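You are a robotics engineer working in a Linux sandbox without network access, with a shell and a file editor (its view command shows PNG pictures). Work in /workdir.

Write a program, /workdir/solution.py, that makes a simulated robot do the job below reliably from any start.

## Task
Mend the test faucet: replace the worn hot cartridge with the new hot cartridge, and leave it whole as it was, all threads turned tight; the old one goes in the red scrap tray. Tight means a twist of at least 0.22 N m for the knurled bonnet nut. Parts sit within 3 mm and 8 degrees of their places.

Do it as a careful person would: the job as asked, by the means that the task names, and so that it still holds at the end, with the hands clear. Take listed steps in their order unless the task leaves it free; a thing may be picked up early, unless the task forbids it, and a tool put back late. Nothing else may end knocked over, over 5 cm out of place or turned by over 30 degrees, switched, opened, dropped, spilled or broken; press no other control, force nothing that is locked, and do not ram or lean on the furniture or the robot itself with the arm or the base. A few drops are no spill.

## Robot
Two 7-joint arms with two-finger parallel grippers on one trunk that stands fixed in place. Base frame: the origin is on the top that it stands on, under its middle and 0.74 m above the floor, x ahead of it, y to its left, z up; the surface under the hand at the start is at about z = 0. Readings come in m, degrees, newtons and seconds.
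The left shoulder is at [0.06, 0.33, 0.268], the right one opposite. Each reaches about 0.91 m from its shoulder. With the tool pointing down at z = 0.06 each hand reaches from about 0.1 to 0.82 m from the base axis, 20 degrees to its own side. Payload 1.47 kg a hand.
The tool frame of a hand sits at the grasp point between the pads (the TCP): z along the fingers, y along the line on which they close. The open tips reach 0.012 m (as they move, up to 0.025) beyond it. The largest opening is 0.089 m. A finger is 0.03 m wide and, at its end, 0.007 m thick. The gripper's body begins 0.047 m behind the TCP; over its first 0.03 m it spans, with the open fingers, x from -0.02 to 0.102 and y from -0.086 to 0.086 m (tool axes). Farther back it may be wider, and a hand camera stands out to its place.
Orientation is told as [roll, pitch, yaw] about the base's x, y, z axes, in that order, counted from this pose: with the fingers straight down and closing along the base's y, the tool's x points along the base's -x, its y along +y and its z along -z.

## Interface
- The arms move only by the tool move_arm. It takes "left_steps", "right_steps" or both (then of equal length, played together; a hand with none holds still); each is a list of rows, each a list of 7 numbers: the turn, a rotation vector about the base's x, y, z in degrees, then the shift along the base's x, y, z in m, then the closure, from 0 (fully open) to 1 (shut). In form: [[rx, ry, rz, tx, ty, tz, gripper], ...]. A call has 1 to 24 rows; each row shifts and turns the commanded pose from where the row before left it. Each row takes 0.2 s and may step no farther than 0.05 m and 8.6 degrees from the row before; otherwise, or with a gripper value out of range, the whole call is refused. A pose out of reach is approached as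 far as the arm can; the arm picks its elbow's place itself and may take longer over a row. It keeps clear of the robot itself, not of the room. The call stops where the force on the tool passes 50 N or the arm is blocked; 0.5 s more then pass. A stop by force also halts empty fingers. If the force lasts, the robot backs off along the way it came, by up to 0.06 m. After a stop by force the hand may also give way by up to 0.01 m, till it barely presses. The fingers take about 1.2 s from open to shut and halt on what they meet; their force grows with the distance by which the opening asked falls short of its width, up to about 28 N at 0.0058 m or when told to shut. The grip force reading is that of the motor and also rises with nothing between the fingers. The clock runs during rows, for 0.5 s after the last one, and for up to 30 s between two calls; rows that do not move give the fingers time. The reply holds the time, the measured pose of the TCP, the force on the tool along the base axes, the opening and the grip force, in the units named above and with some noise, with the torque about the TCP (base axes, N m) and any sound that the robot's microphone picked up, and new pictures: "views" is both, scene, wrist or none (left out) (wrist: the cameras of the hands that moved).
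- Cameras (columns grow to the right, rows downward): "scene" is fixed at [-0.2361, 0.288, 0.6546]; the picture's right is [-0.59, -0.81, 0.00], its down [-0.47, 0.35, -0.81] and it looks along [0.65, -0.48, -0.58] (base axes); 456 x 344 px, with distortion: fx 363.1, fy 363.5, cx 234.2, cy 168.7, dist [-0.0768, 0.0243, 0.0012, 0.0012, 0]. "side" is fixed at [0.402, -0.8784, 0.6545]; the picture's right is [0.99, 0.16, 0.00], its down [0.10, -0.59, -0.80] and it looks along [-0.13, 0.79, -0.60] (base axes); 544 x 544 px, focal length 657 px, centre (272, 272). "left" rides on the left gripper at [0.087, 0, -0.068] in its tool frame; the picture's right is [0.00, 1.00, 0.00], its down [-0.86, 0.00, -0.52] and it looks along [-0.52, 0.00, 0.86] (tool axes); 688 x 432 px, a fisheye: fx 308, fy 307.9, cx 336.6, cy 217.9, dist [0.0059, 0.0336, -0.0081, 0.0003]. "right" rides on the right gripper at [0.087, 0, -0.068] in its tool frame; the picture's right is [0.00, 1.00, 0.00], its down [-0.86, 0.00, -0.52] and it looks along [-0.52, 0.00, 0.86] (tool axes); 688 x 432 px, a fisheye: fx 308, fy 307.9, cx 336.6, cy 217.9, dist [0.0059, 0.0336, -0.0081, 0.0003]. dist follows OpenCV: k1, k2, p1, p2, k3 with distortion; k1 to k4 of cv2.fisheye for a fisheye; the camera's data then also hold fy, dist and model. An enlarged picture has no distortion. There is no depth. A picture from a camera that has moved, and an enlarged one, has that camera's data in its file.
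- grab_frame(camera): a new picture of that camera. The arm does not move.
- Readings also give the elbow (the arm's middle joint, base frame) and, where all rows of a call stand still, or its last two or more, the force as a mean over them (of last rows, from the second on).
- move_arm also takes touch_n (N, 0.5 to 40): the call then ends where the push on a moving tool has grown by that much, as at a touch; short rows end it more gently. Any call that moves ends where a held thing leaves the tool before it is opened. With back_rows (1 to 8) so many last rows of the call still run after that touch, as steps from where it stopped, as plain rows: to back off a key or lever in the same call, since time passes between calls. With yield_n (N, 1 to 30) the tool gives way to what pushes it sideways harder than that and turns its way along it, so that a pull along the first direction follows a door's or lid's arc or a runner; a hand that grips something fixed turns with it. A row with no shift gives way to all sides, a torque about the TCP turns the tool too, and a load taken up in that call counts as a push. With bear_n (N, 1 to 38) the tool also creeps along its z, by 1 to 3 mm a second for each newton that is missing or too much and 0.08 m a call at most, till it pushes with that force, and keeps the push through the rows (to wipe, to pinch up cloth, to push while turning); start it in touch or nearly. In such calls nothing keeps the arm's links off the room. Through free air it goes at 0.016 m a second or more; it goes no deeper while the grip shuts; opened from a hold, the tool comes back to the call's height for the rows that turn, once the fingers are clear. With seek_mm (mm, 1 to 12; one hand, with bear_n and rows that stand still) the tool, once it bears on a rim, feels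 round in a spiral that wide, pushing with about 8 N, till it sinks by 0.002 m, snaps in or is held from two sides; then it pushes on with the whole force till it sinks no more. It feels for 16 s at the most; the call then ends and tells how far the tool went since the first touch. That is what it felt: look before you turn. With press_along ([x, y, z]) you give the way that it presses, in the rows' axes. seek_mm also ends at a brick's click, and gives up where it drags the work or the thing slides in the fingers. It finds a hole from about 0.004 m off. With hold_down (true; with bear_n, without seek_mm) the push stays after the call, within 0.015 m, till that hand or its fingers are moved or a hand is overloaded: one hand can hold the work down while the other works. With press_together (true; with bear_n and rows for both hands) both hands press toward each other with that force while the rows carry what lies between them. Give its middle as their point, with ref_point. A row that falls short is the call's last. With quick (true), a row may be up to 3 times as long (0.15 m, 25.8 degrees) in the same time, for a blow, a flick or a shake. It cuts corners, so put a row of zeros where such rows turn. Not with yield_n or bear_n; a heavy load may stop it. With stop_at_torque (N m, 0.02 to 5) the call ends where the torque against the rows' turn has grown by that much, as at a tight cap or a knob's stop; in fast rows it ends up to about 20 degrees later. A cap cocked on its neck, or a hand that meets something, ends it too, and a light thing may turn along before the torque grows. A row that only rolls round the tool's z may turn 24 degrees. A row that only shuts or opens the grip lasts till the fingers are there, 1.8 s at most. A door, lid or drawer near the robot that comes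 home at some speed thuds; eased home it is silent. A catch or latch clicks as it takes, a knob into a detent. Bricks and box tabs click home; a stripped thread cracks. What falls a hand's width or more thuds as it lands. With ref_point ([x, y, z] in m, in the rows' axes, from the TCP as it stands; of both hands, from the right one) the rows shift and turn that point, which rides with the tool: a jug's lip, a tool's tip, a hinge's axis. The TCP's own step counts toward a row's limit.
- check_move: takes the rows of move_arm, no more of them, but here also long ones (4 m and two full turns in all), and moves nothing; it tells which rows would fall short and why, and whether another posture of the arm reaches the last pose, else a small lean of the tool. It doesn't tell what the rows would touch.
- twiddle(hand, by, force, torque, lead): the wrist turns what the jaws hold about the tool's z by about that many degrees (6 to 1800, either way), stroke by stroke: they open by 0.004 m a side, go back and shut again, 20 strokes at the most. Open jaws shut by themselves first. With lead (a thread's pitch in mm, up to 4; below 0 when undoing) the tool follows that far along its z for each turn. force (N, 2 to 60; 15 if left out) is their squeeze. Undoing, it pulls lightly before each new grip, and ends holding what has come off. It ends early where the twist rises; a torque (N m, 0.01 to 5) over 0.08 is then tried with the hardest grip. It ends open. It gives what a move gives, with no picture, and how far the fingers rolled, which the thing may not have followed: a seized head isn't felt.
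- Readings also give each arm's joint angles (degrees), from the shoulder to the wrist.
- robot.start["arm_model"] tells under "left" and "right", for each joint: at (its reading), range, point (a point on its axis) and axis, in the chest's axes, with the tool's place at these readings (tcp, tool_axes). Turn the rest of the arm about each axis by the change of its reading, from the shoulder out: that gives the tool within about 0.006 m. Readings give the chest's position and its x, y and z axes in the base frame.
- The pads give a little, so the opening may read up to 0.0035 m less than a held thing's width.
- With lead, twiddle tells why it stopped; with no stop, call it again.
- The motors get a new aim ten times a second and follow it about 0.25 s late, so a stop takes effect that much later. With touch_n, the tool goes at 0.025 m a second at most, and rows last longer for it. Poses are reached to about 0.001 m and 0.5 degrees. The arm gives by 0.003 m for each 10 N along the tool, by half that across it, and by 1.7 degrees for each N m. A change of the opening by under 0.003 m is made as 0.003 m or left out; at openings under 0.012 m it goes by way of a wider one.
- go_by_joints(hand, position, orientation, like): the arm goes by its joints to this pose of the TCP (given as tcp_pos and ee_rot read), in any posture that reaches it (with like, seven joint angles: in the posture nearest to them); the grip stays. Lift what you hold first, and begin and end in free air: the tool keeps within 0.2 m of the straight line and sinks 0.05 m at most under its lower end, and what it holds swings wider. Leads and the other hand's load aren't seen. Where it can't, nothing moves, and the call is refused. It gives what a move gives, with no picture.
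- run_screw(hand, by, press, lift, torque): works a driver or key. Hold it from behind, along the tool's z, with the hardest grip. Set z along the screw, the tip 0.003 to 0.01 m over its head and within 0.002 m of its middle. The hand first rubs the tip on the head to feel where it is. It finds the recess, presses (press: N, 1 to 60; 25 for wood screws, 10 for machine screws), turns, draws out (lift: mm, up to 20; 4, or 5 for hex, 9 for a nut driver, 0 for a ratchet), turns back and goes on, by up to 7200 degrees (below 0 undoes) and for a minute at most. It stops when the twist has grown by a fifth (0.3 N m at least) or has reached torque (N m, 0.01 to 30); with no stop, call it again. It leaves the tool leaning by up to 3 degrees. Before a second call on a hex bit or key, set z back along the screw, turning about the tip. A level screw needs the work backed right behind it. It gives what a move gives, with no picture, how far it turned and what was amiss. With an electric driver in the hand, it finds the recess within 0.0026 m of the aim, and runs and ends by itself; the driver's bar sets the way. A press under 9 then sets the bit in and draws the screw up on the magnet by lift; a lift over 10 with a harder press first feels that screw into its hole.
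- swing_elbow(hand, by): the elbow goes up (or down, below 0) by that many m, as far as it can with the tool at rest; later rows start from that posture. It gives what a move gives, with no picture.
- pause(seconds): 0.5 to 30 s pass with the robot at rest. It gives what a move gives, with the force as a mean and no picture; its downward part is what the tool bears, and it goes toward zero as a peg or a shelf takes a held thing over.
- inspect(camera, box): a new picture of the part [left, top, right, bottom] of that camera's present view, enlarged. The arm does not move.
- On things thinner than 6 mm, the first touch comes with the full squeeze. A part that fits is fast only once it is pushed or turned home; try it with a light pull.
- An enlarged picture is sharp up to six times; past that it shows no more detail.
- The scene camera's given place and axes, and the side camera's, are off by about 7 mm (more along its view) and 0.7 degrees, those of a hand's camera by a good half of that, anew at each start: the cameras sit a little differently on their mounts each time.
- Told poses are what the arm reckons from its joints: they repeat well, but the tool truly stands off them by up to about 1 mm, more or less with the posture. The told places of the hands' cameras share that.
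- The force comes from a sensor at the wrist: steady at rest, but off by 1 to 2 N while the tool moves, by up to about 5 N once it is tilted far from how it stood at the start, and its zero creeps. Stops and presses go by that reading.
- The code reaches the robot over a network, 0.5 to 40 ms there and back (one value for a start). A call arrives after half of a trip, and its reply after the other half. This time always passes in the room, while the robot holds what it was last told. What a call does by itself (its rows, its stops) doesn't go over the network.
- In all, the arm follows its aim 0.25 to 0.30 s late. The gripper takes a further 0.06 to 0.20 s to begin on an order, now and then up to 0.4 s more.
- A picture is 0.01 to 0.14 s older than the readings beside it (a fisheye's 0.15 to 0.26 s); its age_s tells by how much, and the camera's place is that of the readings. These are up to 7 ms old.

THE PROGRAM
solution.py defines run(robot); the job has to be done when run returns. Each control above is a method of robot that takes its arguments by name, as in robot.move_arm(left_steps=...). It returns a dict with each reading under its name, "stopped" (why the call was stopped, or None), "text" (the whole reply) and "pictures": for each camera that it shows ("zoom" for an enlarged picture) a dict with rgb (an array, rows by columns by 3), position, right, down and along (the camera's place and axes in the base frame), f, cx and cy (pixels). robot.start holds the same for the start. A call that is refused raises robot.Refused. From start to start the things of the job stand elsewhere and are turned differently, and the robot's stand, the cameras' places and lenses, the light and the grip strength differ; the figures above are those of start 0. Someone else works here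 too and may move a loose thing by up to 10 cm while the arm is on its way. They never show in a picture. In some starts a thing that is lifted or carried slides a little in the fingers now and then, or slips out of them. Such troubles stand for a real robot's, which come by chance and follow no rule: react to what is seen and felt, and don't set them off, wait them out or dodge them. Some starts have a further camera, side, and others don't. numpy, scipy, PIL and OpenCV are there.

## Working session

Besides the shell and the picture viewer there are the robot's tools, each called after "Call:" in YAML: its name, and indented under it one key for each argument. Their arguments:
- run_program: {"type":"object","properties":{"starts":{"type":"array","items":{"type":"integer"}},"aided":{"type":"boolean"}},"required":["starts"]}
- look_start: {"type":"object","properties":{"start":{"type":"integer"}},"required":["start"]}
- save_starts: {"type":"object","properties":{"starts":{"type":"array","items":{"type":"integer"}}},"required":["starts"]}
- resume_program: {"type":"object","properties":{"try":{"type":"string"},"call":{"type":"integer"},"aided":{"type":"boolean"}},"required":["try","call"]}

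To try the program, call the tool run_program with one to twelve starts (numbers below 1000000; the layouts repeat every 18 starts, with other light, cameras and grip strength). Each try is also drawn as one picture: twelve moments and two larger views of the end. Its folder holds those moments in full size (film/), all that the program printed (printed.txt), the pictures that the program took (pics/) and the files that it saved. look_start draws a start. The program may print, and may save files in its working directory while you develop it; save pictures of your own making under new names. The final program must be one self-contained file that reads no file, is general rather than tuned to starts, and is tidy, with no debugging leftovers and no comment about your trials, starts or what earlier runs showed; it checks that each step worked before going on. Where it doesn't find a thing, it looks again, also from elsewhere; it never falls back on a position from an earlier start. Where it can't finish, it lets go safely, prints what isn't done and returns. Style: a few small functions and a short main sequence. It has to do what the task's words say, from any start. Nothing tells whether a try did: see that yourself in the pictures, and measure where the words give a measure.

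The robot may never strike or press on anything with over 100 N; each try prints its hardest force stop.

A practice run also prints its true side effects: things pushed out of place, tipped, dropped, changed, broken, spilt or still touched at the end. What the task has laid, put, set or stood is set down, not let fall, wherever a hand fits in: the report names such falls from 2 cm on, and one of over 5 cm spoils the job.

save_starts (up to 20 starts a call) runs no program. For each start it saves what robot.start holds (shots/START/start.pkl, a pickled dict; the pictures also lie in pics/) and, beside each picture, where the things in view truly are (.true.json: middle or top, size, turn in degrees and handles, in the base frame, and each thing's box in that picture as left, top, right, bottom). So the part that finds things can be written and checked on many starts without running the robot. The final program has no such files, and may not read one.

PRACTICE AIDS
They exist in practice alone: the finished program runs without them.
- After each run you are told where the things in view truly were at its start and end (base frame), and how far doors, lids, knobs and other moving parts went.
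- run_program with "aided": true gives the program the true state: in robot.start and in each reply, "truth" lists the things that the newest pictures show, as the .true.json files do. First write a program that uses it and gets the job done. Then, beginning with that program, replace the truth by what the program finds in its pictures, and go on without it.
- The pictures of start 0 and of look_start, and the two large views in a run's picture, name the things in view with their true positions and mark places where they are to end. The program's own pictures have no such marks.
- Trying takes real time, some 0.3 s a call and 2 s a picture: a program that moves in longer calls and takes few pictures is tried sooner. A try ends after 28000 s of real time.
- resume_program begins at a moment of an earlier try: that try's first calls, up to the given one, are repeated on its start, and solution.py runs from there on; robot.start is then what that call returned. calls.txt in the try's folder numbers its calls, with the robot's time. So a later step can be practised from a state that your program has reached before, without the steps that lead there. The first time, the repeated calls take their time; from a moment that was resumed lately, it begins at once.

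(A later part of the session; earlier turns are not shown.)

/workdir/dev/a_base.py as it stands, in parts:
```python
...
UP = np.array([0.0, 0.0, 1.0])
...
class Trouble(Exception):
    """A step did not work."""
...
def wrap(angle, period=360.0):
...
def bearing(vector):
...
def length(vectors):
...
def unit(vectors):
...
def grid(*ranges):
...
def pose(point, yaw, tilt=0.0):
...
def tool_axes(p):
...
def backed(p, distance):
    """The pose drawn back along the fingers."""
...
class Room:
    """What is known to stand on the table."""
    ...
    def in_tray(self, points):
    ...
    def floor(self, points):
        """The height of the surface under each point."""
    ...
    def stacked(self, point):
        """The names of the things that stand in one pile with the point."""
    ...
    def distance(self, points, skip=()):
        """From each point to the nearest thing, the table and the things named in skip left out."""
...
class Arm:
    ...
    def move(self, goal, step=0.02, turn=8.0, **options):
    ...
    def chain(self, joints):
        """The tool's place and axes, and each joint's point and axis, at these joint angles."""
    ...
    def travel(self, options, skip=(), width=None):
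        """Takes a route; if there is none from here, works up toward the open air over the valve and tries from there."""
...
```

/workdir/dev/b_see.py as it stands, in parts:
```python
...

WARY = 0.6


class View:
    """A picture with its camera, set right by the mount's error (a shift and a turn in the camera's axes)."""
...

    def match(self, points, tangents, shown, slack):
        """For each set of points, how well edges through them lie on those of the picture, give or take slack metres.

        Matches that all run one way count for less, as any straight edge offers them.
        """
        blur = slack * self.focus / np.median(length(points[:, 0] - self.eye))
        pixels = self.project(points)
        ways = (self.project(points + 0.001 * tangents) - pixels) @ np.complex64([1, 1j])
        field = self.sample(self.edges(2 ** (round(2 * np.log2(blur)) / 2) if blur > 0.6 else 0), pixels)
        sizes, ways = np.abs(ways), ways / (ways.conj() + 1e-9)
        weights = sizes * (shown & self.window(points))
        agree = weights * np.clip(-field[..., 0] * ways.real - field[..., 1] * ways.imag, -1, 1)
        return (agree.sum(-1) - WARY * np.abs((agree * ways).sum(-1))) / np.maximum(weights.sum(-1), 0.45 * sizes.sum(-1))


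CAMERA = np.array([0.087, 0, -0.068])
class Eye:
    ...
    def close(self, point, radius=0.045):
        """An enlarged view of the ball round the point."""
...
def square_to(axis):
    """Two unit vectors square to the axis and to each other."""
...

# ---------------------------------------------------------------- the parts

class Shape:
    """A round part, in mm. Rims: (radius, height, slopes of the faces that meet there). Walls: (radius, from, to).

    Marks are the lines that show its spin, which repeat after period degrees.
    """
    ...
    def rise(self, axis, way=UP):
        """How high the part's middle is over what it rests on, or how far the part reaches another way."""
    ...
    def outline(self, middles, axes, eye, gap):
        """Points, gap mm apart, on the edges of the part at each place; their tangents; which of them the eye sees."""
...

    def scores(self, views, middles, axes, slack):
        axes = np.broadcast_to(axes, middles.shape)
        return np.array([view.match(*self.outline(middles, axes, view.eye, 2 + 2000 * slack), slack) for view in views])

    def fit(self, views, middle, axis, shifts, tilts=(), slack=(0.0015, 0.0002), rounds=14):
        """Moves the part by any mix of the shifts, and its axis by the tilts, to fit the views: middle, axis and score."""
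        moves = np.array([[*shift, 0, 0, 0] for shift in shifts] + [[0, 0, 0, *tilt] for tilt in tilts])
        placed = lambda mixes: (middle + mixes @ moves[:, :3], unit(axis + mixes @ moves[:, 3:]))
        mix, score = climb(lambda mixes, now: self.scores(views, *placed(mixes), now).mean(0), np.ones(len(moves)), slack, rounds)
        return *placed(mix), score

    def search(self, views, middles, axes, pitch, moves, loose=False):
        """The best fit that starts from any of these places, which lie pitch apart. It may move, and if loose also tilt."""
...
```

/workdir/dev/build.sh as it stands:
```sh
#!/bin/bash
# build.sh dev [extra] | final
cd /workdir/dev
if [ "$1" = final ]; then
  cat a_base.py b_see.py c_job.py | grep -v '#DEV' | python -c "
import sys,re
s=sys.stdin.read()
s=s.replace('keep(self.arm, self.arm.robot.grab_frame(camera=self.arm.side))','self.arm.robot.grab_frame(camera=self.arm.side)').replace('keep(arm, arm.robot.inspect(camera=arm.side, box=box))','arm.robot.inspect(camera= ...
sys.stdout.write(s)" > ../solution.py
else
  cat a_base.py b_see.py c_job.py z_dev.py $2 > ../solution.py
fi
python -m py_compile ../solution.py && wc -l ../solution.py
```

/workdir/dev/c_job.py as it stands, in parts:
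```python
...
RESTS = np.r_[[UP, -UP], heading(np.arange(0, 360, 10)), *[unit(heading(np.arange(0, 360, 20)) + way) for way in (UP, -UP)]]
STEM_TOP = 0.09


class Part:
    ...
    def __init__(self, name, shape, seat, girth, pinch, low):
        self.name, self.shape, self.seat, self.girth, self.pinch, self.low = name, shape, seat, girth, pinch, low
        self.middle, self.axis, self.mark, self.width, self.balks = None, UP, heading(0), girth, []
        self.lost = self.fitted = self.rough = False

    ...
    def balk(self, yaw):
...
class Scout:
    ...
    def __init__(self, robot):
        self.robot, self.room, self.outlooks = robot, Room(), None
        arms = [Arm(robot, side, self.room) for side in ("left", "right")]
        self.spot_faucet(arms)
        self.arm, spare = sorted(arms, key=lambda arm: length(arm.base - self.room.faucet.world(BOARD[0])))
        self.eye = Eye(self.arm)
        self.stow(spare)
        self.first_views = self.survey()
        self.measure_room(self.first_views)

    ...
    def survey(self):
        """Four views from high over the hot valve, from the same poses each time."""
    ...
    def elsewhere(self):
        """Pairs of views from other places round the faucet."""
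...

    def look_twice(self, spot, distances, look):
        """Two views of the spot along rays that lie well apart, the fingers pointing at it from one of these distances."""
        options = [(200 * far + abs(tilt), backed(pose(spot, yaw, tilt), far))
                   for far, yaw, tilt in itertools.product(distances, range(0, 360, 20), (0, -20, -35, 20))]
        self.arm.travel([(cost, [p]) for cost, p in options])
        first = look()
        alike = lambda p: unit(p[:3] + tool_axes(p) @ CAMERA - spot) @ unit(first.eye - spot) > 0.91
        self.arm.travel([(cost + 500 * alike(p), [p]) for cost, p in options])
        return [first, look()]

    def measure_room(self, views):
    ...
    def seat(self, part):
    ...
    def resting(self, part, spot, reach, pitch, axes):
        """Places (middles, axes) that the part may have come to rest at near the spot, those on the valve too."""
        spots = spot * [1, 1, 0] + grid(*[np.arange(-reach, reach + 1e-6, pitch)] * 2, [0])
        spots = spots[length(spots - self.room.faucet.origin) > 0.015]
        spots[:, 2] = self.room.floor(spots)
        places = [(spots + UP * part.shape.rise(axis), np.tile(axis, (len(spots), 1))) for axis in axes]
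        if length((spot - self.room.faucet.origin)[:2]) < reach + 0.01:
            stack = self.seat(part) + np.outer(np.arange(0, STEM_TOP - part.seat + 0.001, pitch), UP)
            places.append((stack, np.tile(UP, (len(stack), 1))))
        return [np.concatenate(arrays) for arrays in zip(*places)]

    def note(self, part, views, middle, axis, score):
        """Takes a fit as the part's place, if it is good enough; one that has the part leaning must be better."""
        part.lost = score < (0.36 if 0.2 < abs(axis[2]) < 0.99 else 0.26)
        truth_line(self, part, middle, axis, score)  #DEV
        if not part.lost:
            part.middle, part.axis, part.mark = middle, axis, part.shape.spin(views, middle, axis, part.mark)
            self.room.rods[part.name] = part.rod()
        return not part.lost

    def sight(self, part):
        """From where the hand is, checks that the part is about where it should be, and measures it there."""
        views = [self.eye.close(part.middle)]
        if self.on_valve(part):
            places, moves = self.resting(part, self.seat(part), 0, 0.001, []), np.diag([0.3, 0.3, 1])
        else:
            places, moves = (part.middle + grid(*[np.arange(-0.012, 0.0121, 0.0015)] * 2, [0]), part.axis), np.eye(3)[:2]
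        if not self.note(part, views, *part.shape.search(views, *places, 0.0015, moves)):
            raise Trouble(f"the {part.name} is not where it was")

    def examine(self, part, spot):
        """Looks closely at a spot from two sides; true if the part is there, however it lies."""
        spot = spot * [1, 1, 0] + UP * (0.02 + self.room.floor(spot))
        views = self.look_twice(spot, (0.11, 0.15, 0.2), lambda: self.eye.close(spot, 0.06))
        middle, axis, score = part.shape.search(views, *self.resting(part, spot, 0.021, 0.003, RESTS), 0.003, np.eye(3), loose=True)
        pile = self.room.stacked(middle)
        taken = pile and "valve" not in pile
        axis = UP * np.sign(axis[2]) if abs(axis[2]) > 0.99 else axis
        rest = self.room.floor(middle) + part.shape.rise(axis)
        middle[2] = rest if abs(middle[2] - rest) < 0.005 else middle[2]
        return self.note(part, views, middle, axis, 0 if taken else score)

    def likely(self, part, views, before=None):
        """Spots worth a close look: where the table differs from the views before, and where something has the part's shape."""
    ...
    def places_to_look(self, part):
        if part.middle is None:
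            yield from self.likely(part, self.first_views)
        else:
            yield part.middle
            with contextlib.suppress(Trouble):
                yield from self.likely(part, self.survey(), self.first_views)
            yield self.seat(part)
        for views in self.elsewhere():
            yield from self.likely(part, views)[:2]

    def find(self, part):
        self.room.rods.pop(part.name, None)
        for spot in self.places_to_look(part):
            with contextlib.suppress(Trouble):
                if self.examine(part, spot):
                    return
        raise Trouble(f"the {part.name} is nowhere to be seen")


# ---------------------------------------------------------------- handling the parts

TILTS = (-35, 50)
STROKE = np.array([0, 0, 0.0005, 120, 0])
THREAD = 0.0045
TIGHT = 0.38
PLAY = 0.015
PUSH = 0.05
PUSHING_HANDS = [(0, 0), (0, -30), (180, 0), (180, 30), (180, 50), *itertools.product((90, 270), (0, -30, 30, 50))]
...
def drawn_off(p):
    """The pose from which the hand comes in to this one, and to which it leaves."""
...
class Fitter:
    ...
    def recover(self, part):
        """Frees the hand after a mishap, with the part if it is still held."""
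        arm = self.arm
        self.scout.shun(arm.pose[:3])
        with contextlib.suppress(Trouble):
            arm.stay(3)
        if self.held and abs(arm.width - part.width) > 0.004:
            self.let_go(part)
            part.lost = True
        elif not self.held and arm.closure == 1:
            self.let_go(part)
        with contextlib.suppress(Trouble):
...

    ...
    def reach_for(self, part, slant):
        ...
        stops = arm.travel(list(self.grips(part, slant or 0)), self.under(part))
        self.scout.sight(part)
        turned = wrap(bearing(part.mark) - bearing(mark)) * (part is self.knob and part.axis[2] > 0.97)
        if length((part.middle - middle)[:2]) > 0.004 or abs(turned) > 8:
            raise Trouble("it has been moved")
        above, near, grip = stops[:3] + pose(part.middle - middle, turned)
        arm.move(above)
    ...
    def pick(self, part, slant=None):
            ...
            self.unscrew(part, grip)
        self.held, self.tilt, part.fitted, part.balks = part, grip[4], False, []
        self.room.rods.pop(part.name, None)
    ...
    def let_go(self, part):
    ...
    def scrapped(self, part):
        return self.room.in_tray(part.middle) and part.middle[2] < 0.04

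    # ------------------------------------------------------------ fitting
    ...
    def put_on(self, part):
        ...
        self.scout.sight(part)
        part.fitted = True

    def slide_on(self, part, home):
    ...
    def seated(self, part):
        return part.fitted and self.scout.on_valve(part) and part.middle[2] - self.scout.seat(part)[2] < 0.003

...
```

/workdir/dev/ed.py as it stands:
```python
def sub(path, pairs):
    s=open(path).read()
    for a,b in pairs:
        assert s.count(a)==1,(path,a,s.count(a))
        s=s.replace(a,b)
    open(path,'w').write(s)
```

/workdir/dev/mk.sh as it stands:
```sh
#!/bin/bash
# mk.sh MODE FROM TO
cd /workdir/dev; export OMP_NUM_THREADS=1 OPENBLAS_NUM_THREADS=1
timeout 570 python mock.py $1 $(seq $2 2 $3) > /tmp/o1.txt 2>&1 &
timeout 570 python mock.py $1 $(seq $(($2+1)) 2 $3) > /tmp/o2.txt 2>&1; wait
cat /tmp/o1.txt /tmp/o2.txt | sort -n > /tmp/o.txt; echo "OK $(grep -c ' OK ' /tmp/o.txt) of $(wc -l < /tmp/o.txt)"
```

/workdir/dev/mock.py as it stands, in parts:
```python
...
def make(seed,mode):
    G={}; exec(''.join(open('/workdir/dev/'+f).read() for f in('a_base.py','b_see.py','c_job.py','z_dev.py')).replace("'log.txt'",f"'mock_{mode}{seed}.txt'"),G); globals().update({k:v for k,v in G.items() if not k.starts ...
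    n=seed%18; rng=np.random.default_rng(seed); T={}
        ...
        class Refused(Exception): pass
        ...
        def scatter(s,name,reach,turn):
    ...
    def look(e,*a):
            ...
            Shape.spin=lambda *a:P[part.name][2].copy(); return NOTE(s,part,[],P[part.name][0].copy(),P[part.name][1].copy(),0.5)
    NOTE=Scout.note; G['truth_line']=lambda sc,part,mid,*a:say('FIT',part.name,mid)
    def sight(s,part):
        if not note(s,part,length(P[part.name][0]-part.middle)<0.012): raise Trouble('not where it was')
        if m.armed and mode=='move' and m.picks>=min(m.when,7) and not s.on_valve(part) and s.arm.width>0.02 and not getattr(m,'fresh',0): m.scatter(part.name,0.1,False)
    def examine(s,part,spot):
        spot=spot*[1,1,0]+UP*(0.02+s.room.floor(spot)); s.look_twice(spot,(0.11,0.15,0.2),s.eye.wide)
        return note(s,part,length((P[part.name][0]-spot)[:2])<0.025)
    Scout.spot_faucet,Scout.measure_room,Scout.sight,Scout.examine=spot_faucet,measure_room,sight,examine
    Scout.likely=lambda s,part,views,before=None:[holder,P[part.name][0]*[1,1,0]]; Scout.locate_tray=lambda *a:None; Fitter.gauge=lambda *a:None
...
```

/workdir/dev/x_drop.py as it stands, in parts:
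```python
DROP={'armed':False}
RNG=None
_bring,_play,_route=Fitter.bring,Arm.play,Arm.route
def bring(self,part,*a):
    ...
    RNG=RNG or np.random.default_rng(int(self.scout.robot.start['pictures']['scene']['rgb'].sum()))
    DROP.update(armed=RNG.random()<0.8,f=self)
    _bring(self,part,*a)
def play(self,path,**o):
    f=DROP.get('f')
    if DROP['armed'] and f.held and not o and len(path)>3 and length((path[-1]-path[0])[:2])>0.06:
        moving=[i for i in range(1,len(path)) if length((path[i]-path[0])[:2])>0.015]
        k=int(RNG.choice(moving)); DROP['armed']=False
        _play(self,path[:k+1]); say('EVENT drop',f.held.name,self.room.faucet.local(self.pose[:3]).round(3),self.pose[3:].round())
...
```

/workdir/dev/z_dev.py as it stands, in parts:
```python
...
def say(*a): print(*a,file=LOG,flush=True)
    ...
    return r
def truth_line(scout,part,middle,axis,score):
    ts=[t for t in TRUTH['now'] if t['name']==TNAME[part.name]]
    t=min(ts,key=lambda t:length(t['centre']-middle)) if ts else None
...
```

View /tmp/m.png

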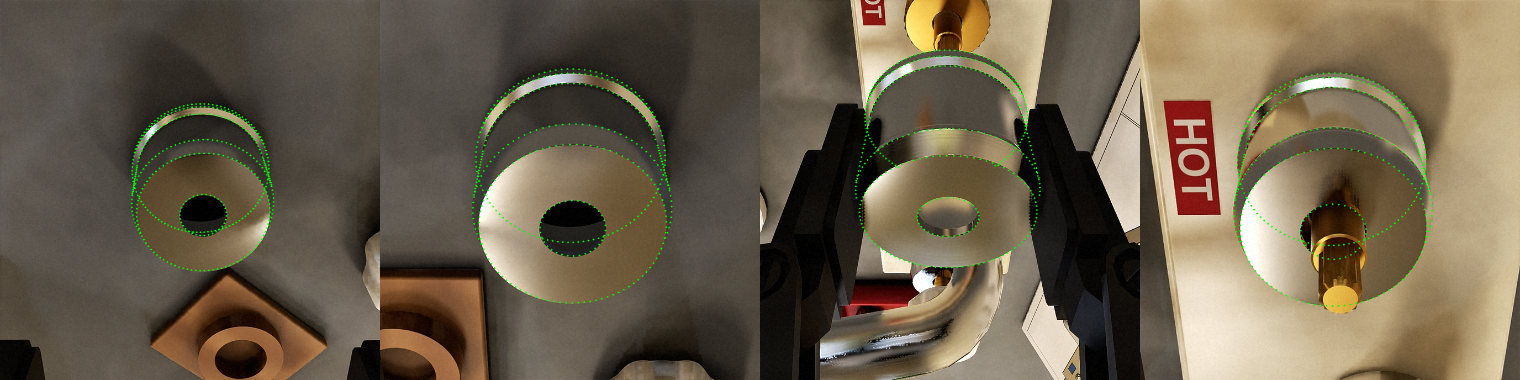

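```bash
cd /workdir/dev; mkdir -p old2; cp a_base.py b_see.py c_job.py mock.py old2/; python - <<'E'
from ed import sub
sub('b_see.py',[
("WARY = 0.6\n\n\n",""),
('''    def match(self, points, tangents, shown, slack):
        """For each set of points, how well edges through them lie on those of the picture, give or take slack metres.

        Matches that all run one way count for less, as any straight edge offers them.
''','''    def match(self, points, tangents, shown, slack, wary=0):
        """For each set of points, how well edges through them lie on those of the picture, give or take slack metres.

        Matches that all run one way, as any straight edge offers them, lose the share wary of their worth.
'''),
("WARY * np.abs","wary * np.abs"),
('''    def scores(self, views, middles, axes, slack):
        axes = np.broadcast_to(axes, middles.shape)
        return np.array([view.match(*self.outline(middles, axes, view.eye, 2 + 2000 * slack), slack) for view in views])

    def fit(self, views, middle, axis, shifts, tilts=(), slack=(0.0015, 0.0002), rounds=14):
''','''    def scores(self, views, middles, axes, slack, wary=0):
        axes = np.broadcast_to(axes, middles.shape)
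        return np.array([view.match(*self.outline(middles, axes, view.eye, 2 + 2000 * slack), slack, wary) for view in views])

    def fit(self, views, middle, axis, shifts, tilts=(), slack=(0.0015, 0.0002), rounds=14, wary=0):
'''),
("*placed(mixes), now).mean(0)","*placed(mixes), now, wary).mean(0)"),
('''        axes = np.broadcast_to(axes, middles.shape)
        scores = np.concatenate([self.scores(views, middles[i:i + 2000], axes[i:i + 2000], pitch / 2).mean(0) for i in range(0, len(axes), 2000)])
        fits = [self.fit(views, middles[i], axes[i], pitch / 2 * moves, 0.1 * square_to(axes[i]) if loose else (), (pitch / 2, 0.0003), 8)
''','''        axes, wary, slack = np.broadcast_to(axes, middles.shape), WARY * loose, pitch / 2
        scores = np.concatenate([self.scores(views, middles[i:i + 2000], axes[i:i + 2000], slack, wary).mean(0) for i in range(0, len(axes), 2000)])
        fits = [self.fit(views, middles[i], axes[i], slack * moves, 0.1 * square_to(axes[i]) if loose else (), (slack, 0.0003), 8, wary)
'''),
("# ---------------------------------------------------------------- the parts\n\n","# ---------------------------------------------------------------- the parts\n\nWARY = 0.6\n\n\n"),
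])
sub('c_job.py',[
("STEM_TOP = 0.09\n","STEM_TOP = 0.09\nSURE, FAIR, POOR = 0.3, 0.22, 0.18\n"),
("self.lost = self.fitted = self.rough = False","self.lost = self.placed = self.rough = False"),
("self.robot, self.room, self.outlooks = robot, Room(), None","self.robot, self.room, self.outlooks, self.doubted = robot, Room(), None, []"),
('''    def look_twice(self, spot, distances, look):
        """Two views of the spot along rays that lie well apart, the fingers pointing at it from one of these distances."""
        options = [(200 * far + abs(tilt), backed(pose(spot, yaw, tilt), far))
                   for far, yaw, tilt in itertools.product(distances, range(0, 360, 20), (0, -20, -35, 20))]
        self.arm.travel([(cost, [p]) for cost, p in options])
        first = look()
        alike = lambda p: unit(p[:3] + tool_axes(p) @ CAMERA - spot) @ unit(first.eye - spot) > 0.91
        self.arm.travel([(cost + 500 * alike(p), [p]) for cost, p in options])
        return [first, look()]
''','''    def look_twice(self, spot, distances, look, views=()):
        """Adds two views of the spot, along free rays that lie well apart, the fingers pointing at it from one of these distances."""
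        stands = grid(distances, range(0, 360, 20), (0, -20, -35, 20))
        poses = np.array([backed(pose(spot, yaw, tilt), far) for far, yaw, tilt in stands])
        rays = unit(poses[:, :3] + tool_axes(poses) @ CAMERA - spot)
        gaps = self.room.distance(spot + np.multiply.outer(np.arange(0.02, 0.2, 0.01), rays), self.room.stacked(spot)).min(0)
        costs = 200 * stands[:, 0] + np.abs(stands[:, 2]) + 8000 * np.maximum(0, 0.015 - gaps)
        for _ in range(2):
            alike = sum(rays @ unit(view.eye - spot) > 0.91 for view in views)
            self.arm.travel(list(zip(costs + 300 * alike, poses[:, None])))
            views = [*views, look()]
        return views
'''),
("            places.append((stack, np.tile(UP, (len(stack), 1))))\n","            places += [(stack, np.tile(axis, (len(stack), 1))) for axis in axes[:2]]\n"),
('''        """Takes a fit as the part's place, if it is good enough; one that has the part leaning must be better."""
        part.lost = score < (0.36 if 0.2 < abs(axis[2]) < 0.99 else 0.26)
        truth_line(self, part, middle, axis, score)  #DEV
        if not part.lost:
''','''        """Takes a fit as the part's place, if it is good enough."""
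        part.lost = score < FAIR
        truth_line(self, part, middle, axis, score)  #DEV
        if not part.lost:
            part.balks = part.balks and part.balks * int(length(middle - part.middle) < 0.02)
'''),
('''        """From where the hand is, checks that the part is about where it should be, and measures it there."""''',
 '''        """From where the hand is, measures the part; true if it is about where it should be."""'''),
("self.seat(part), 0, 0.001, []), np.diag","self.seat(part), 0, 0.001, [part.axis]), np.diag"),
('''        if not self.note(part, views, *part.shape.search(views, *places, 0.0015, moves)):
            raise Trouble(f"the {part.name} is not where it was")
''','''        return self.note(part, views, *part.shape.search(views, *places, 0.0015, moves))
'''),
('''        """Looks closely at a spot from two sides; true if the part is there, however it lies."""
        spot = spot * [1, 1, 0] + UP * (0.02 + self.room.floor(spot))
        views = self.look_twice(spot, (0.11, 0.15, 0.2), lambda: self.eye.close(spot, 0.06))
        middle, axis, score = part.shape.search(views, *self.resting(part, spot, 0.021, 0.003, RESTS), 0.003, np.eye(3), loose=True)
        pile = self.room.stacked(middle)
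        taken = pile and "valve" not in pile
        axis = UP * np.sign(axis[2]) if abs(axis[2]) > 0.99 else axis
        rest = self.room.floor(middle) + part.shape.rise(axis)
        middle[2] = rest if abs(middle[2] - rest) < 0.005 else middle[2]
        return self.note(part, views, middle, axis, 0 if taken else score)
''','''        """The part's best fit near a spot, however it lies, seen from two sides or in doubt from four: views, middle, axis, score."""
        views, middle = [], spot
        while len(views) < 4:
            spot = middle * [1, 1, 0] + UP * (0.02 + self.room.floor(middle))
            views = self.look_twice(spot, (0.11, 0.15, 0.2), lambda: self.eye.close(spot, 0.06), views)
            middle, axis, _ = part.shape.search(views, *self.resting(part, spot, 0.024, 0.003, RESTS), 0.003, np.eye(3), loose=True)
            scores = part.shape.scores(views, middle[None], axis, 0.0003, WARY)[:, 0]
            say('   scores', scores.round(2)); truth_line(self, part, middle, axis, np.median(scores), 'TRY')  #DEV
            if scores.min() > SURE or scores.max() < POOR:
                break
        if abs(axis[2]) > 0.99:
            axis, rest = UP * np.sign(axis[2]), self.room.floor(middle) + part.shape.rise(UP)
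            middle[2] = rest if abs(middle[2] - rest) < 0.005 else middle[2]
        pile = self.room.stacked(middle)
        doubt = 0.03 * (0.2 < abs(axis[2]) < 0.99) + 0.03 * sum(length(middle - place) < 0.01 for place in self.doubted)
        return views, middle, axis, 0 if pile and "valve" not in pile else np.median(scores) - doubt
'''),
('''        if part.middle is None:
            yield from self.likely(part, self.first_views)
        else:
            yield part.middle
            with contextlib.suppress(Trouble):
                yield from self.likely(part, self.survey(), self.first_views)
            yield self.seat(part)
        for views in self.elsewhere():
            yield from self.likely(part, views)[:2]

    def find(self, part):
        self.room.rods.pop(part.name, None)
        for spot in self.places_to_look(part):
            with contextlib.suppress(Trouble):
                if self.examine(part, spot):
                    return
        raise Trouble(f"the {part.name} is nowhere to be seen")
''','''        if part.middle is None:
            yield from self.likely(part, self.first_views)
        else:
            yield part.middle
            with contextlib.suppress(Trouble):
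                yield from self.likely(part, self.survey(), self.first_views)
            yield self.seat(part)

    def best_fit(self, part, spots):
        """Examines the spots until one surely holds the part; failing that, goes by the best of them."""
        fits = [([], part.middle, part.axis, 0)]
        for spot in spots:
            with contextlib.suppress(Trouble):
                fits.append(self.examine(part, spot))
            if fits[-1][3] > SURE:
                return fits[-1]
        best = max(fits, key=lambda fit: fit[3])
        self.doubted += [best[1]] * int(best[3] >= FAIR)
        return best

    def find(self, part):
        self.room.rods.pop(part.name, None)
        for spots in itertools.chain([self.places_to_look(part)], (self.likely(part, views)[:2] for views in self.elsewhere())):
            if self.note(part, *self.best_fit(part, spots)):
                return
        raise Trouble(f"the {part.name} is nowhere to be seen")
'''),
('''        self.scout.sight(part)
        turned = wrap(bearing(part.mark) - bearing(mark)) * (part is self.knob and part.axis[2] > 0.97)
        if length((part.middle - middle)[:2]) > 0.004 or abs(turned) > 8:
''','''        if not self.scout.sight(part) and not part.balks:
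            part.balk(stops[0][3])
            raise Trouble("it is not where it was")
        part.lost, turned = False, wrap(bearing(part.mark) - bearing(mark)) * (part is self.knob and part.axis[2] > 0.97)
        if length((part.middle - middle)[:2]) > 0.004 or abs(turned) > 8:
'''),
("self.held, self.tilt, part.fitted, part.balks","self.held, self.tilt, part.placed, part.balks"),
('''        self.let_go(part)
        part.lost = True
        arm.move(drawn_off(arm.aim))
''','''        self.let_go(part)
        part.lost = part.placed = True
        arm.move(drawn_off(arm.aim))
'''),
('''        return self.room.in_tray(part.middle) and part.middle[2] < 0.04
''','''        """A part that has fallen into the tray is still taken up and set down, unless the fingers cannot get at it."""
        return self.room.in_tray(part.middle) and part.middle[2] < 0.04 and (part.placed or len(part.balks) > 2)
'''),
("        part.fitted = True\n","        part.placed = True\n"),
("return part.fitted and self","return part.placed and self"),
])
sub('z_dev.py',[("def truth_line(scout,part,middle,axis,score):\n","def truth_line(scout,part,middle,axis,score,tag='FIT'):\n    if middle is None: return\n"),("say('FIT',part.name","say(tag,part.name")])
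E
grep -n "placed" c_job.py
```

```text
20:        self.lost = self.placed = self.rough = False
374:        self.held, self.tilt, part.placed, part.balks = part, grip[4], False, []
432:        part.lost = part.placed = True
464:        return self.room.in_tray(part.middle) and part.middle[2] < 0.04 and (part.placed or len(part.balks) > 2)
507:        part.placed = True
565:        return part.placed and self.scout.on_valve(part) and part.middle[2] - self.scout.seat(part)[2] < 0.003
```

```bash
cd /workdir/dev; python - <<'E'
from ed import sub
sub('c_job.py',[("            part.balks = part.balks and part.balks * int(length(middle - part.middle) < 0.02)\n","            if part.balks and length(middle - part.middle) > 0.02:\n                part.balks = []\n")])
sub('mock.py',[
("        if not note(s,part,length(P[part.name][0]-part.middle)<0.012): raise Trouble('not where it was')\n","        if not note(s,part,length(P[part.name][0]-part.middle)<0.012): return False\n"),
("m.scatter(part.name,0.1,False)\n","m.scatter(part.name,0.1,False)\n        return True\n"),
("        return note(s,part,length((P[part.name][0]-spot)[:2])<0.025)\n","        m.part=part; Shape.spin=lambda *a:P[part.name][2].copy()\n        return [],P[part.name][0].copy(),P[part.name][1].copy(),0.5*(length((P[part.name][0]-spot)[:2])<0.025)\n"),
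])
E
./mk.sh plain 0 17; cut -c1-120 /tmp/o.txt | head -20
```

```text
OK 17 of 17
0 OK  clock 272 cpu 2 carry 3.7 top 0.24 j3 80 j4 171 j7 166 noway 0 | knob@[0.25 0.11] trim@[ 0.16 -0.09] bonn@[ 0.34 -
1 OK  clock 283 cpu 2 carry 4.5 top 0.24 j3 52 j4 162 j7 158 noway 0 | knob@[0.18 0.11] trim@[ 0.5  -0.22] bonn@[ 0.35 -
2 OK  clock 240 cpu 2 carry 3.1 top 0.24 j3 34 j4 161 j7 161 noway 0 | knob@[0.37 0.3 ] trim@[0.43 0.37] bonn@[0.58 0.34
3 OK  clock 278 cpu 2 carry 3.7 top 0.24 j3 43 j4 171 j7 165 noway 0 | knob@[0.16 0.11] trim@[ 0.16 -0.09] bonn@[ 0.34 -
4 OK  clock 285 cpu 4 carry 4.4 top 0.24 j3 45 j4 170 j7 159 noway 0 | knob@[ 0.13 -0.06] trim@[0.18 0.18] bonn@[ 0.3  -
5 OK  clock 273 cpu 5 carry 3.7 top 0.24 j3 74 j4 174 j7 150 noway 0 | knob@[0.27 0.01] trim@[ 0.15 -0.07] bonn@[ 0.36 -
6 OK  clock 259 cpu 2 carry 4.1 top 0.24 j3 51 j4 169 j7 147 noway 0 | knob@[ 0.13 -0.06] trim@[ 0.32 -0.25] bonn@[ 0.54
7 OK  clock 274 cpu 3 carry 3.8 top 0.24 j3 63 j4 174 j7 141 noway 0 | knob@[0.27 0.01] trim@[ 0.15 -0.07] bonn@[ 0.36 -
8 OK  clock 303 cpu 5 carry 4.8 top 0.24 j3 79 j4 176 j7 153 noway 0 | knob@[0.16 0.14] trim@[ 0.47 -0.18] bonn@[ 0.52 -
9 OK  clock 246 cpu 2 carry 3.1 top 0.24 j3 62 j4 164 j7 147 noway 0 | knob@[0.35 0.28] trim@[0.55 0.31] bonn@[0.38 0.38
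10 OK  clock 300 cpu 3 carry 4.3 top 0.24 j3 54 j4 169 j7 157 noway 0 | knob@[0.16 0.11] trim@[ 0.13 -0.06] bonn@[ 0.32 
11 OK  clock 242 cpu 2 carry 3.2 top 0.24 j3 55 j4 161 j7 162 noway 0 | knob@[0.37 0.3 ] trim@[0.55 0.31] bonn@[0.43 0.3
12 OK  clock 300 cpu 3 carry 4.9 top 0.24 j3 70 j4 175 j7 140 noway 0 | knob@[0.18 0.11] trim@[ 0.49 -0.24] bonn@[ 0.35 
13 OK  clock 265 cpu 2 carry 3.6 top 0.24 j3 58 j4 168 j7 168 noway 0 | knob@[0.18 0.06] trim@[0.26 0.11] bonn@[ 0.34 -0
14 OK  clock 250 cpu 2 carry 3.2 top 0.24 j3 42 j4 171 j7 162 noway 0 | knob@[0.19 0.13] trim@[0.18 0.04] bonn@[ 0.16 -0
16 OK  clock 280 cpu 3 carry 4.0 top 0.24 j3 39 j4 161 j7 147 noway 0 | knob@[0.37 0.3 ] trim@[0.55 0.31] bonn@[0.43 0.3
17 OK  clock 240 cpu 2 carry 3.2 top 0.24 j3 33 j4 161 j7 162 noway 0 | knob@[0.37 0.3 ] trim@[0.43 0.37] bonn@[0.59 0.3
```

```bash
cd /workdir/dev; python - <<'E'
from ed import sub
sub('x_drop.py',[("RNG=None\n","RNG=None; T0=time.time()\n"),("RNG.random()<0.8","RNG.random()<0.6"),
("    f=DROP.get('f')\n","    f=DROP.get('f')\n    if time.time()-T0>3600 and not DROP.get('up'):\n        DROP['up']=1; raise self.robot.Refused('test time is up')\n")])
E
./build.sh dev x_drop.py
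```

```text
1268 ../solution.py
```

Call:
run_program:
  starts: [54,55,56,57,58,59,60,61,62,63,64,66]
  aided: true

```text
start 54: the program did not end by itself; ended at 496 s after 365 calls; force stops 0; side effects: faucet hot nut on the floor; picture: runs/021_start54/film.png
truly, at the start (base frame, m): hot cartridge middle [0.15, 0.081, 0.028], turned 33.0 degrees; trim sleeve middle [0.283, -0.042, 0.048], turned -45.0 degrees; trim sleeve middle [0.424, -0.184, 0.048], turned -45.0 degrees; hot knob middle [0.283, -0.042, 0.092], turned -45.0 degrees; cold knob middle [0.424, -0.184, 0.092], turned -45.0 degrees; red scrap tray top [0.509, -0.353, 0.004], turned -45.0 degrees; leaflet middle [0.53, 0.108, 0.133], turned -51.0 degrees; red scrap tray middle [0.509, -0.353, 0.011], turned -45.0 degrees
truly, at the end (base frame, m): hot cartridge middle [0.15, 0.081, 0.028], turned 33.0 degrees; trim sleeve middle [0.133, -0.064, 0.018], turned -90.0 degrees; cold cartridge middle [0.424, -0.184, 0.062], turned -45.0 degrees; trim sleeve middle [0.424, -0.184, 0.048], turned -45.0 degrees; hot knob middle [0.257, 0.108, 0.016], turned -52.0 degrees; cold knob middle [0.424, -0.184, 0.092], turned -45.0 degrees; worn hot cartridge middle [0.283, -0.042, 0.062], turned -45.0 degrees; red scrap tray top [0.509, -0.353, 0.004], turned -45.0 degrees; red scrap tray middle [0.509, -0.353, 0.011], turned -45.0 degrees; leaflet middle [0.53, 0.108, 0.133], turned -51.0 degrees; faucet grease tin middle [0.184, 0.495, 0.02], turned -45.0 degrees
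With the knob: test drop.
With the trim sleeve: it did not come down where it should.
With the bonnet nut: test drop.

start 55: the program ran to its end; ended at 1585 s after 1173 calls; force stops 0; side effects: none; picture: runs/021_start55/film.png
truly, at the start (base frame, m): hot cartridge middle [0.257, 0.077, 0.028], turned 86.0 degrees; trim sleeve middle [0.212, -0.042, 0.048], turned -45.0 degrees; trim sleeve middle [0.354, -0.184, 0.048], turned -45.0 degrees; hot knob middle [0.212, -0.042, 0.092], turned -45.0 degrees; cold knob middle [0.354, -0.184, 0.092], turned -45.0 degrees; red scrap tray top [0.439, -0.353, 0.004], turned -45.0 degrees; leaflet middle [0.526, 0.006, 0.133], turned -42.0 degrees; red scrap tray middle [0.439, -0.353, 0.011], turned -45.0 degrees
truly, at the end (base frame, m): hot cartridge middle [0.212, -0.042, 0.062], turned 136.0 degrees; trim sleeve middle [0.212, -0.042, 0.048], turned -92.0 degrees; trim sleeve middle [0.354, -0.184, 0.048], turned -45.0 degrees; hot knob middle [0.156, 0.138, 0.016], turned 93.0 degrees; cold knob middle [0.354, -0.184, 0.092], turned -45.0 degrees; worn hot cartridge middle [0.44, -0.352, 0.032], turned -90.0 degrees; red scrap tray top [0.439, -0.353, 0.004], turned -45.0 degrees; leaflet middle [0.526, 0.006, 0.133], turned -42.0 degrees; faucet grease tin middle [0.113, 0.495, 0.02], turned -45.0 degrees
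With the knob: test drop.
With the trim sleeve: test drop.
With the bonnet nut: test drop.
With the bonnet nut: test drop.
With the bonnet nut: the fingers met something on their way down.
With the bonnet nut: the fingers met something on their way down.
With the knob: test drop.
With the knob: the fingers did not close on it.
Stopped, as test time is up. Not done: fit the knob.

start 56: the program did not end by itself; ended at 1045 s after 797 calls; force stops 0; side effects: faucet hot knob on the floor; faucet worn cartridge was dropped, not set down; picture: runs/021_start56/film.png
truly, at the start (base frame, m): hot cartridge middle [0.564, 0.25, 0.028], turned 35.0 degrees; trim sleeve middle [0.453, 0.212, 0.048], turned -135.0 degrees; trim sleeve middle [0.311, 0.071, 0.048], turned -135.0 degrees; hot knob middle [0.453, 0.212, 0.092], turned -135.0 degrees; cold knob middle [0.311, 0.071, 0.092], turned -135.0 degrees; red scrap tray top [0.141, -0.014, 0.004], turned -135.0 degrees; leaflet middle [0.561, 0.005, 0.133], turned -131.0 degrees; red scrap tray middle [0.141, -0.014, 0.011], turned -135.0 degrees
truly, at the end (base frame, m): hot cartridge middle [0.452, 0.211, 0.062], turned 45.0 degrees; trim sleeve middle [0.452, 0.21, 0.048], turned -138.0 degrees; trim sleeve middle [0.311, 0.071, 0.048], turned -135.0 degrees; hot knob middle [-0.242, -1.104, -0.717], turned -94.0 degrees; cold knob middle [0.311, 0.071, 0.092], turned -135.0 degrees; worn hot cartridge middle [0.175, -0.001, 0.014], turned -112.0 degrees; red scrap tray top [0.139, -0.017, 0.004], turned -135.0 degrees; red scrap tray middle [0.139, -0.017, 0.011], turned -135.0 degrees; leaflet middle [0.561, 0.005, 0.133], turned -131.0 degrees
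With the worn cartridge: test drop.
With the worn cartridge: the fingers met something on their way down.
With the worn cartridge: the fingers met something on their way down.
With the worn cartridge: the fingers met something on their way down.
With the trim sleeve: test drop.
With the knob: test drop.
With the knob: stopped in row 16 (left hand): the held thing left the tool; the commanded pose is now the measured one.

start 57: the program ran to its end; ended at 1320 s after 944 calls; force stops 0; side effects: none; picture: runs/021_start57/film.png
truly, at the start (base frame, m): hot cartridge middle [0.244, 0.082, 0.028], turned 55.0 degrees; trim sleeve middle [0.283, -0.042, 0.048], turned -45.0 degrees; trim sleeve middle [0.424, -0.184, 0.048], turned -45.0 degrees; hot knob middle [0.283, -0.042, 0.092], turned -45.0 degrees; cold knob middle [0.424, -0.184, 0.092], turned -45.0 degrees; red scrap tray top [0.509, -0.353, 0.004], turned -45.0 degrees; leaflet middle [0.5, 0.022, 0.133], turned -44.0 degrees; red scrap tray middle [0.509, -0.353, 0.011], turned -45.0 degrees
truly, at the end (base frame, m): hot cartridge middle [0.283, -0.042, 0.062], turned 134.0 degrees; trim sleeve middle [0.282, -0.042, 0.048], turned -39.0 degrees; trim sleeve middle [0.424, -0.184, 0.048], turned -45.0 degrees; hot knob middle [0.283, -0.042, 0.092], turned 180.0 degrees; cold knob middle [0.424, -0.184, 0.092], turned -45.0 degrees; worn hot cartridge middle [0.509, -0.352, 0.018], turned -27.0 degrees; red scrap tray top [0.505, -0.358, 0.004], turned -39.0 degrees; leaflet middle [0.5, 0.022, 0.133], turned -44.0 degrees; faucet grease tin middle [0.184, 0.495, 0.02], turned -45.0 degrees
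With the knob: test drop.
With the bonnet nut: test drop.
With the worn cartridge: test drop.
With the bonnet nut: test drop.
With the trim sleeve: test drop.
With the knob: test drop.
The faucet is mended.

start 58: the program ran to its end; ended at 1331 s after 1452 calls; force stops 0; side effects: none; picture: runs/021_start58/film.png
truly, at the start (base frame, m): hot cartridge middle [0.158, -0.249, 0.028], turned -60.0 degrees; trim sleeve middle [0.212, 0.028, 0.048], turned -45.0 degrees; trim sleeve middle [0.354, -0.113, 0.048], turned -45.0 degrees; hot knob middle [0.212, 0.028, 0.092], turned -45.0 degrees; cold knob middle [0.354, -0.113, 0.092], turned -45.0 degrees; red scrap tray top [0.439, -0.283, 0.004], turned -45.0 degrees; leaflet middle [0.516, -0.023, 0.133], turned -43.0 degrees; red scrap tray middle [0.439, -0.283, 0.011], turned -45.0 degrees
truly, at the end (base frame, m): hot cartridge middle [0.213, 0.029, 0.062], turned -45.0 degrees; trim sleeve middle [0.206, 0.163, 0.018], turned -150.0 degrees; trim sleeve middle [0.354, -0.113, 0.048], turned -45.0 degrees; knurled bonnet nut middle [0.212, 0.028, 0.051], turned -72.0 degrees; hot knob middle [0.131, -0.061, 0.016], turned -90.0 degrees; cold knob middle [0.354, -0.113, 0.092], turned -45.0 degrees; worn hot cartridge middle [0.437, -0.281, 0.014], turned 178.0 degrees; red scrap tray top [0.439, -0.283, 0.004], turned -45.0 degrees; leaflet middle [0.516, -0.023, 0.133], turned -43.0 degrees
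With the trim sleeve: test drop.
With the bonnet nut: test drop.
With the worn cartridge: test drop.
With the trim sleeve: test drop.
Stopped, as test time is up. Not done: fit the trim sleeve, fit the knob.

start 59: the program did not end by itself; ended at 922 s after 673 calls; force stops 0; side effects: faucet hot knob on the floor; faucet worn cartridge was dropped, not set down; picture: runs/021_start59/film.png
truly, at the start (base frame, m): hot cartridge middle [0.031, -0.184, 0.028], turned 68.0 degrees; trim sleeve middle [0.27, -0.13, 0.048], turned -90.0 degrees; trim sleeve middle [0.27, -0.33, 0.048], turned -90.0 degrees; hot knob middle [0.27, -0.13, 0.092], turned -90.0 degrees; cold knob middle [0.27, -0.33, 0.092], turned -90.0 degrees; worn hot cartridge middle [0.27, -0.13, 0.062], turned -90.0 degrees; red scrap tray top [0.21, -0.51, 0.004], turned -90.0 degrees; red scrap tray middle [0.21, -0.51, 0.011], turned -90.0 degrees; leaflet middle [0.5, -0.362, 0.133], turned -94.0 degrees
truly, at the end (base frame, m): hot cartridge middle [0.27, -0.13, 0.062], turned 90.0 degrees; trim sleeve middle [0.271, -0.129, 0.048], turned -80.0 degrees; cold cartridge middle [0.27, -0.33, 0.062], turned -90.0 degrees; trim sleeve middle [0.27, -0.33, 0.048], turned -90.0 degrees; hot knob middle [-2.623, 1.341, -0.717], turned 136.0 degrees; cold knob middle [0.27, -0.33, 0.092], turned -90.0 degrees; worn hot cartridge middle [0.209, -0.509, 0.032], turned -30.0 degrees; red scrap tray top [0.21, -0.51, 0.004], turned -90.0 degrees; red scrap tray middle [0.21, -0.51, 0.011], turned -90.0 degrees; leaflet middle [0.5, -0.362, 0.133], turned -94.0 degrees
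With the trim sleeve: test drop.
With the bonnet nut: test drop.
With the worn cartridge: test drop.
With the bonnet nut: test drop.
With the trim sleeve: test drop.
With the knob: test drop.

start 60: the program ran to its end; ended at 828 s after 585 calls; force stops 0; side effects: none; picture: runs/021_start60/film.png
truly, at the start (base frame, m): hot cartridge middle [0.175, 0.115, 0.028], turned 110.0 degrees; trim sleeve middle [0.247, -0.007, 0.048], turned -45.0 degrees; trim sleeve middle [0.389, -0.148, 0.048], turned -45.0 degrees; hot knob middle [0.247, -0.007, 0.092], turned -45.0 degrees; cold knob middle [0.389, -0.148, 0.092], turned -45.0 degrees; red scrap tray top [0.474, -0.318, 0.004], turned -45.0 degrees; leaflet middle [0.526, 0.109, 0.133], turned -52.0 degrees
truly, at the end (base frame, m): hot cartridge middle [0.248, -0.007, 0.062], turned -43.0 degrees; trim sleeve middle [0.247, -0.007, 0.048], turned -45.0 degrees; trim sleeve middle [0.389, -0.148, 0.048], turned -45.0 degrees; hot knob middle [0.248, -0.007, 0.092], turned -46.0 degrees; cold knob middle [0.389, -0.148, 0.092], turned -45.0 degrees; worn hot cartridge middle [0.474, -0.317, 0.032], turned -90.0 degrees; red scrap tray top [0.474, -0.318, 0.004], turned -45.0 degrees; leaflet middle [0.526, 0.109, 0.133], turned -52.0 degrees; faucet grease tin middle [0.148, 0.53, 0.02], turned -45.0 degrees
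With the new cartridge: test drop.
With the bonnet nut: test drop.
With the knob: test drop.
The faucet is mended.

start 61: the program ran to its end; ended at 1421 s after 1178 calls; force stops 0; side effects: none; picture: runs/021_start61/film.png
truly, at the start (base frame, m): hot cartridge middle [0.088, -0.22, 0.028], turned 66.0 degrees; trim sleeve middle [0.27, -0.13, 0.048], turned -90.0 degrees; trim sleeve middle [0.27, -0.33, 0.048], turned -90.0 degrees; hot knob middle [0.27, -0.13, 0.092], turned -90.0 degrees; cold knob middle [0.27, -0.33, 0.092], turned -90.0 degrees; red scrap tray top [0.21, -0.51, 0.004], turned -90.0 degrees; red scrap tray middle [0.21, -0.51, 0.011], turned -90.0 degrees
truly, at the end (base frame, m): hot cartridge middle [0.154, -0.078, 0.063], turned 89.0 degrees; trim sleeve middle [0.149, -0.071, 0.018], turned -90.0 degrees; trim sleeve middle [0.27, -0.33, 0.048], turned -90.0 degrees; hot knob middle [0.271, 0.009, 0.016], turned -90.0 degrees; cold knob middle [0.27, -0.33, 0.092], turned -90.0 degrees; worn hot cartridge middle [0.206, -0.509, 0.014], turned 62.0 degrees; red scrap tray top [0.21, -0.509, 0.004], turned -90.0 degrees; red scrap tray middle [0.21, -0.509, 0.011], turned -90.0 degrees; leaflet middle [0.472, -0.332, 0.133], turned -95.0 degrees
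With the trim sleeve: test drop.
With the worn cartridge: test drop.
With the new cartridge: test drop.
With the new cartridge: the arm has no clear way there.
Stopped, as the new cartridge is nowhere to be seen. Not done: fit the new cartridge, fit the bonnet nut, fit the trim sleeve, fit the knob.

start 62: the program ran to its end; ended at 1279 s after 915 calls; force stops 0; side effects: none; picture: runs/021_start62/film.png
truly, at the start (base frame, m): hot cartridge middle [0.096, -0.204, 0.028], turned 9.0 degrees; trim sleeve middle [0.177, -0.007, 0.048], turned -45.0 degrees; trim sleeve middle [0.318, -0.148, 0.048], turned -45.0 degrees; hot knob middle [0.177, -0.007, 0.092], turned -45.0 degrees; cold knob middle [0.318, -0.148, 0.092], turned -45.0 degrees; red scrap tray top [0.403, -0.318, 0.004], turned -45.0 degrees; leaflet middle [0.493, 0.03, 0.133], turned -41.0 degrees; red scrap tray middle [0.403, -0.318, 0.011], turned -45.0 degrees
truly, at the end (base frame, m): hot cartridge middle [0.177, -0.006, 0.062], turned 136.0 degrees; trim sleeve middle [0.177, -0.007, 0.048], turned -43.0 degrees; trim sleeve middle [0.318, -0.148, 0.048], turned -45.0 degrees; hot knob middle [0.177, -0.007, 0.092], turned -45.0 degrees; cold knob middle [0.318, -0.148, 0.092], turned -45.0 degrees; worn hot cartridge middle [0.402, -0.316, 0.032], turned -89.0 degrees; red scrap tray top [0.403, -0.318, 0.004], turned -45.0 degrees; leaflet middle [0.493, 0.03, 0.133], turned -41.0 degrees
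With the knob: test drop.
With the trim sleeve: test drop.
With the bonnet nut: test drop.
With the knob: test drop.
The faucet is mended.

start 63: the program did not end by itself; ended at 305 s after 219 calls; force stops 0; side effects: none; picture: runs/021_start63/film.png
truly, at the start (base frame, m): hot cartridge middle [0.439, 0.313, 0.028], turned -169.0 degrees; trim sleeve middle [0.453, 0.212, 0.048], turned -135.0 degrees; trim sleeve middle [0.311, 0.071, 0.048], turned -135.0 degrees; hot knob middle [0.453, 0.212, 0.092], turned -135.0 degrees; cold knob middle [0.311, 0.071, 0.092], turned -135.0 degrees; red scrap tray top [0.141, -0.014, 0.004], turned -135.0 degrees; leaflet middle [0.613, -0.02, 0.133], turned -140.0 degrees
truly, at the end (base frame, m): hot cartridge middle [0.38, 0.184, 0.04], turned 105.0 degrees; trim sleeve middle [0.555, 0.3, 0.018], turned -120.0 degrees; trim sleeve middle [0.311, 0.071, 0.048], turned -135.0 degrees; knurled bonnet nut middle [0.371, 0.376, 0.009], turned -17.0 degrees; hot knob middle [0.355, 0.28, 0.016], turned -151.0 degrees; cold knob middle [0.311, 0.071, 0.092], turned -135.0 degrees; worn hot cartridge middle [0.142, -0.014, 0.032], turned -151.0 degrees; red scrap tray top [0.141, -0.014, 0.004], turned -135.0 degrees; leaflet middle [0.613, -0.02, 0.133], turned -140.0 degrees
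With the trim sleeve: test drop.
With the bonnet nut: test drop.
With the new cartridge: test drop.

start 64: the program ran to its end; ended at 614 s after 1685 calls; force stops 0; side effects: none; picture: runs/021_start64/film.png
truly, at the start (base frame, m): hot cartridge middle [0.156, -0.254, 0.028], turned -19.0 degrees; trim sleeve middle [0.247, -0.007, 0.048], turned -45.0 degrees; trim sleeve middle [0.389, -0.148, 0.048], turned -45.0 degrees; hot knob middle [0.247, -0.007, 0.092], turned -45.0 degrees; cold knob middle [0.389, -0.148, 0.092], turned -45.0 degrees; red scrap tray top [0.474, -0.318, 0.004], turned -45.0 degrees; leaflet middle [0.493, 0.06, 0.133], turned -36.0 degrees
truly, at the end (base frame, m): hot cartridge middle [0.156, -0.254, 0.028], turned -19.0 degrees; trim sleeve middle [0.247, -0.007, 0.048], turned -45.0 degrees; trim sleeve middle [0.389, -0.148, 0.048], turned -45.0 degrees; hot knob middle [0.056, 0.245, 0.016], turned -61.0 degrees; cold knob middle [0.389, -0.148, 0.092], turned -45.0 degrees; worn hot cartridge middle [0.248, -0.007, 0.062], turned -45.0 degrees; red scrap tray top [0.474, -0.318, 0.004], turned -45.0 degrees; leaflet middle [0.493, 0.06, 0.133], turned -36.0 degrees
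With the knob: test drop.
With the knob: out of reach.
Stopped, as test time is up. Not done: take off the knob, take off the trim sleeve, take off the bonnet nut, scrap the worn cartridge, fit the new cartridge, fit the bonnet nut, fit the trim sleeve, fit the knob.

start 66: the program ran to its end; ended at 1280 s after 925 calls; force stops 0; side effects: faucet worn cartridge was dropped, not set down; picture: runs/021_start66/film.png
truly, at the start (base frame, m): hot cartridge middle [0.271, -0.248, 0.028], turned 152.0 degrees; trim sleeve middle [0.212, -0.042, 0.048], turned -45.0 degrees; trim sleeve middle [0.354, -0.184, 0.048], turned -45.0 degrees; hot knob middle [0.212, -0.042, 0.092], turned -45.0 degrees; cold knob middle [0.354, -0.184, 0.092], turned -45.0 degrees; red scrap tray top [0.439, -0.353, 0.004], turned -45.0 degrees; red scrap tray middle [0.439, -0.353, 0.011], turned -45.0 degrees; leaflet middle [0.54, -0.024, 0.133], turned -48.0 degrees
truly, at the end (base frame, m): hot cartridge middle [0.212, -0.042, 0.062], turned -46.0 degrees; trim sleeve middle [0.213, -0.041, 0.048], turned -45.0 degrees; trim sleeve middle [0.354, -0.184, 0.048], turned -45.0 degrees; hot knob middle [0.212, -0.042, 0.092], turned -2.0 degrees; cold knob middle [0.354, -0.184, 0.092], turned -45.0 degrees; worn hot cartridge middle [0.439, -0.355, 0.032], turned -59.0 degrees; red scrap tray top [0.439, -0.353, 0.004], turned -45.0 degrees; leaflet middle [0.54, -0.024, 0.133], turned -48.0 degrees
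With the knob: test drop.
With the trim sleeve: test drop.
With the bonnet nut: test drop.
With the bonnet nut: it is not where it was.
With the worn cartridge: test drop.
With the new cartridge: test drop.
With the knob: test drop.
The faucet is mended.
```

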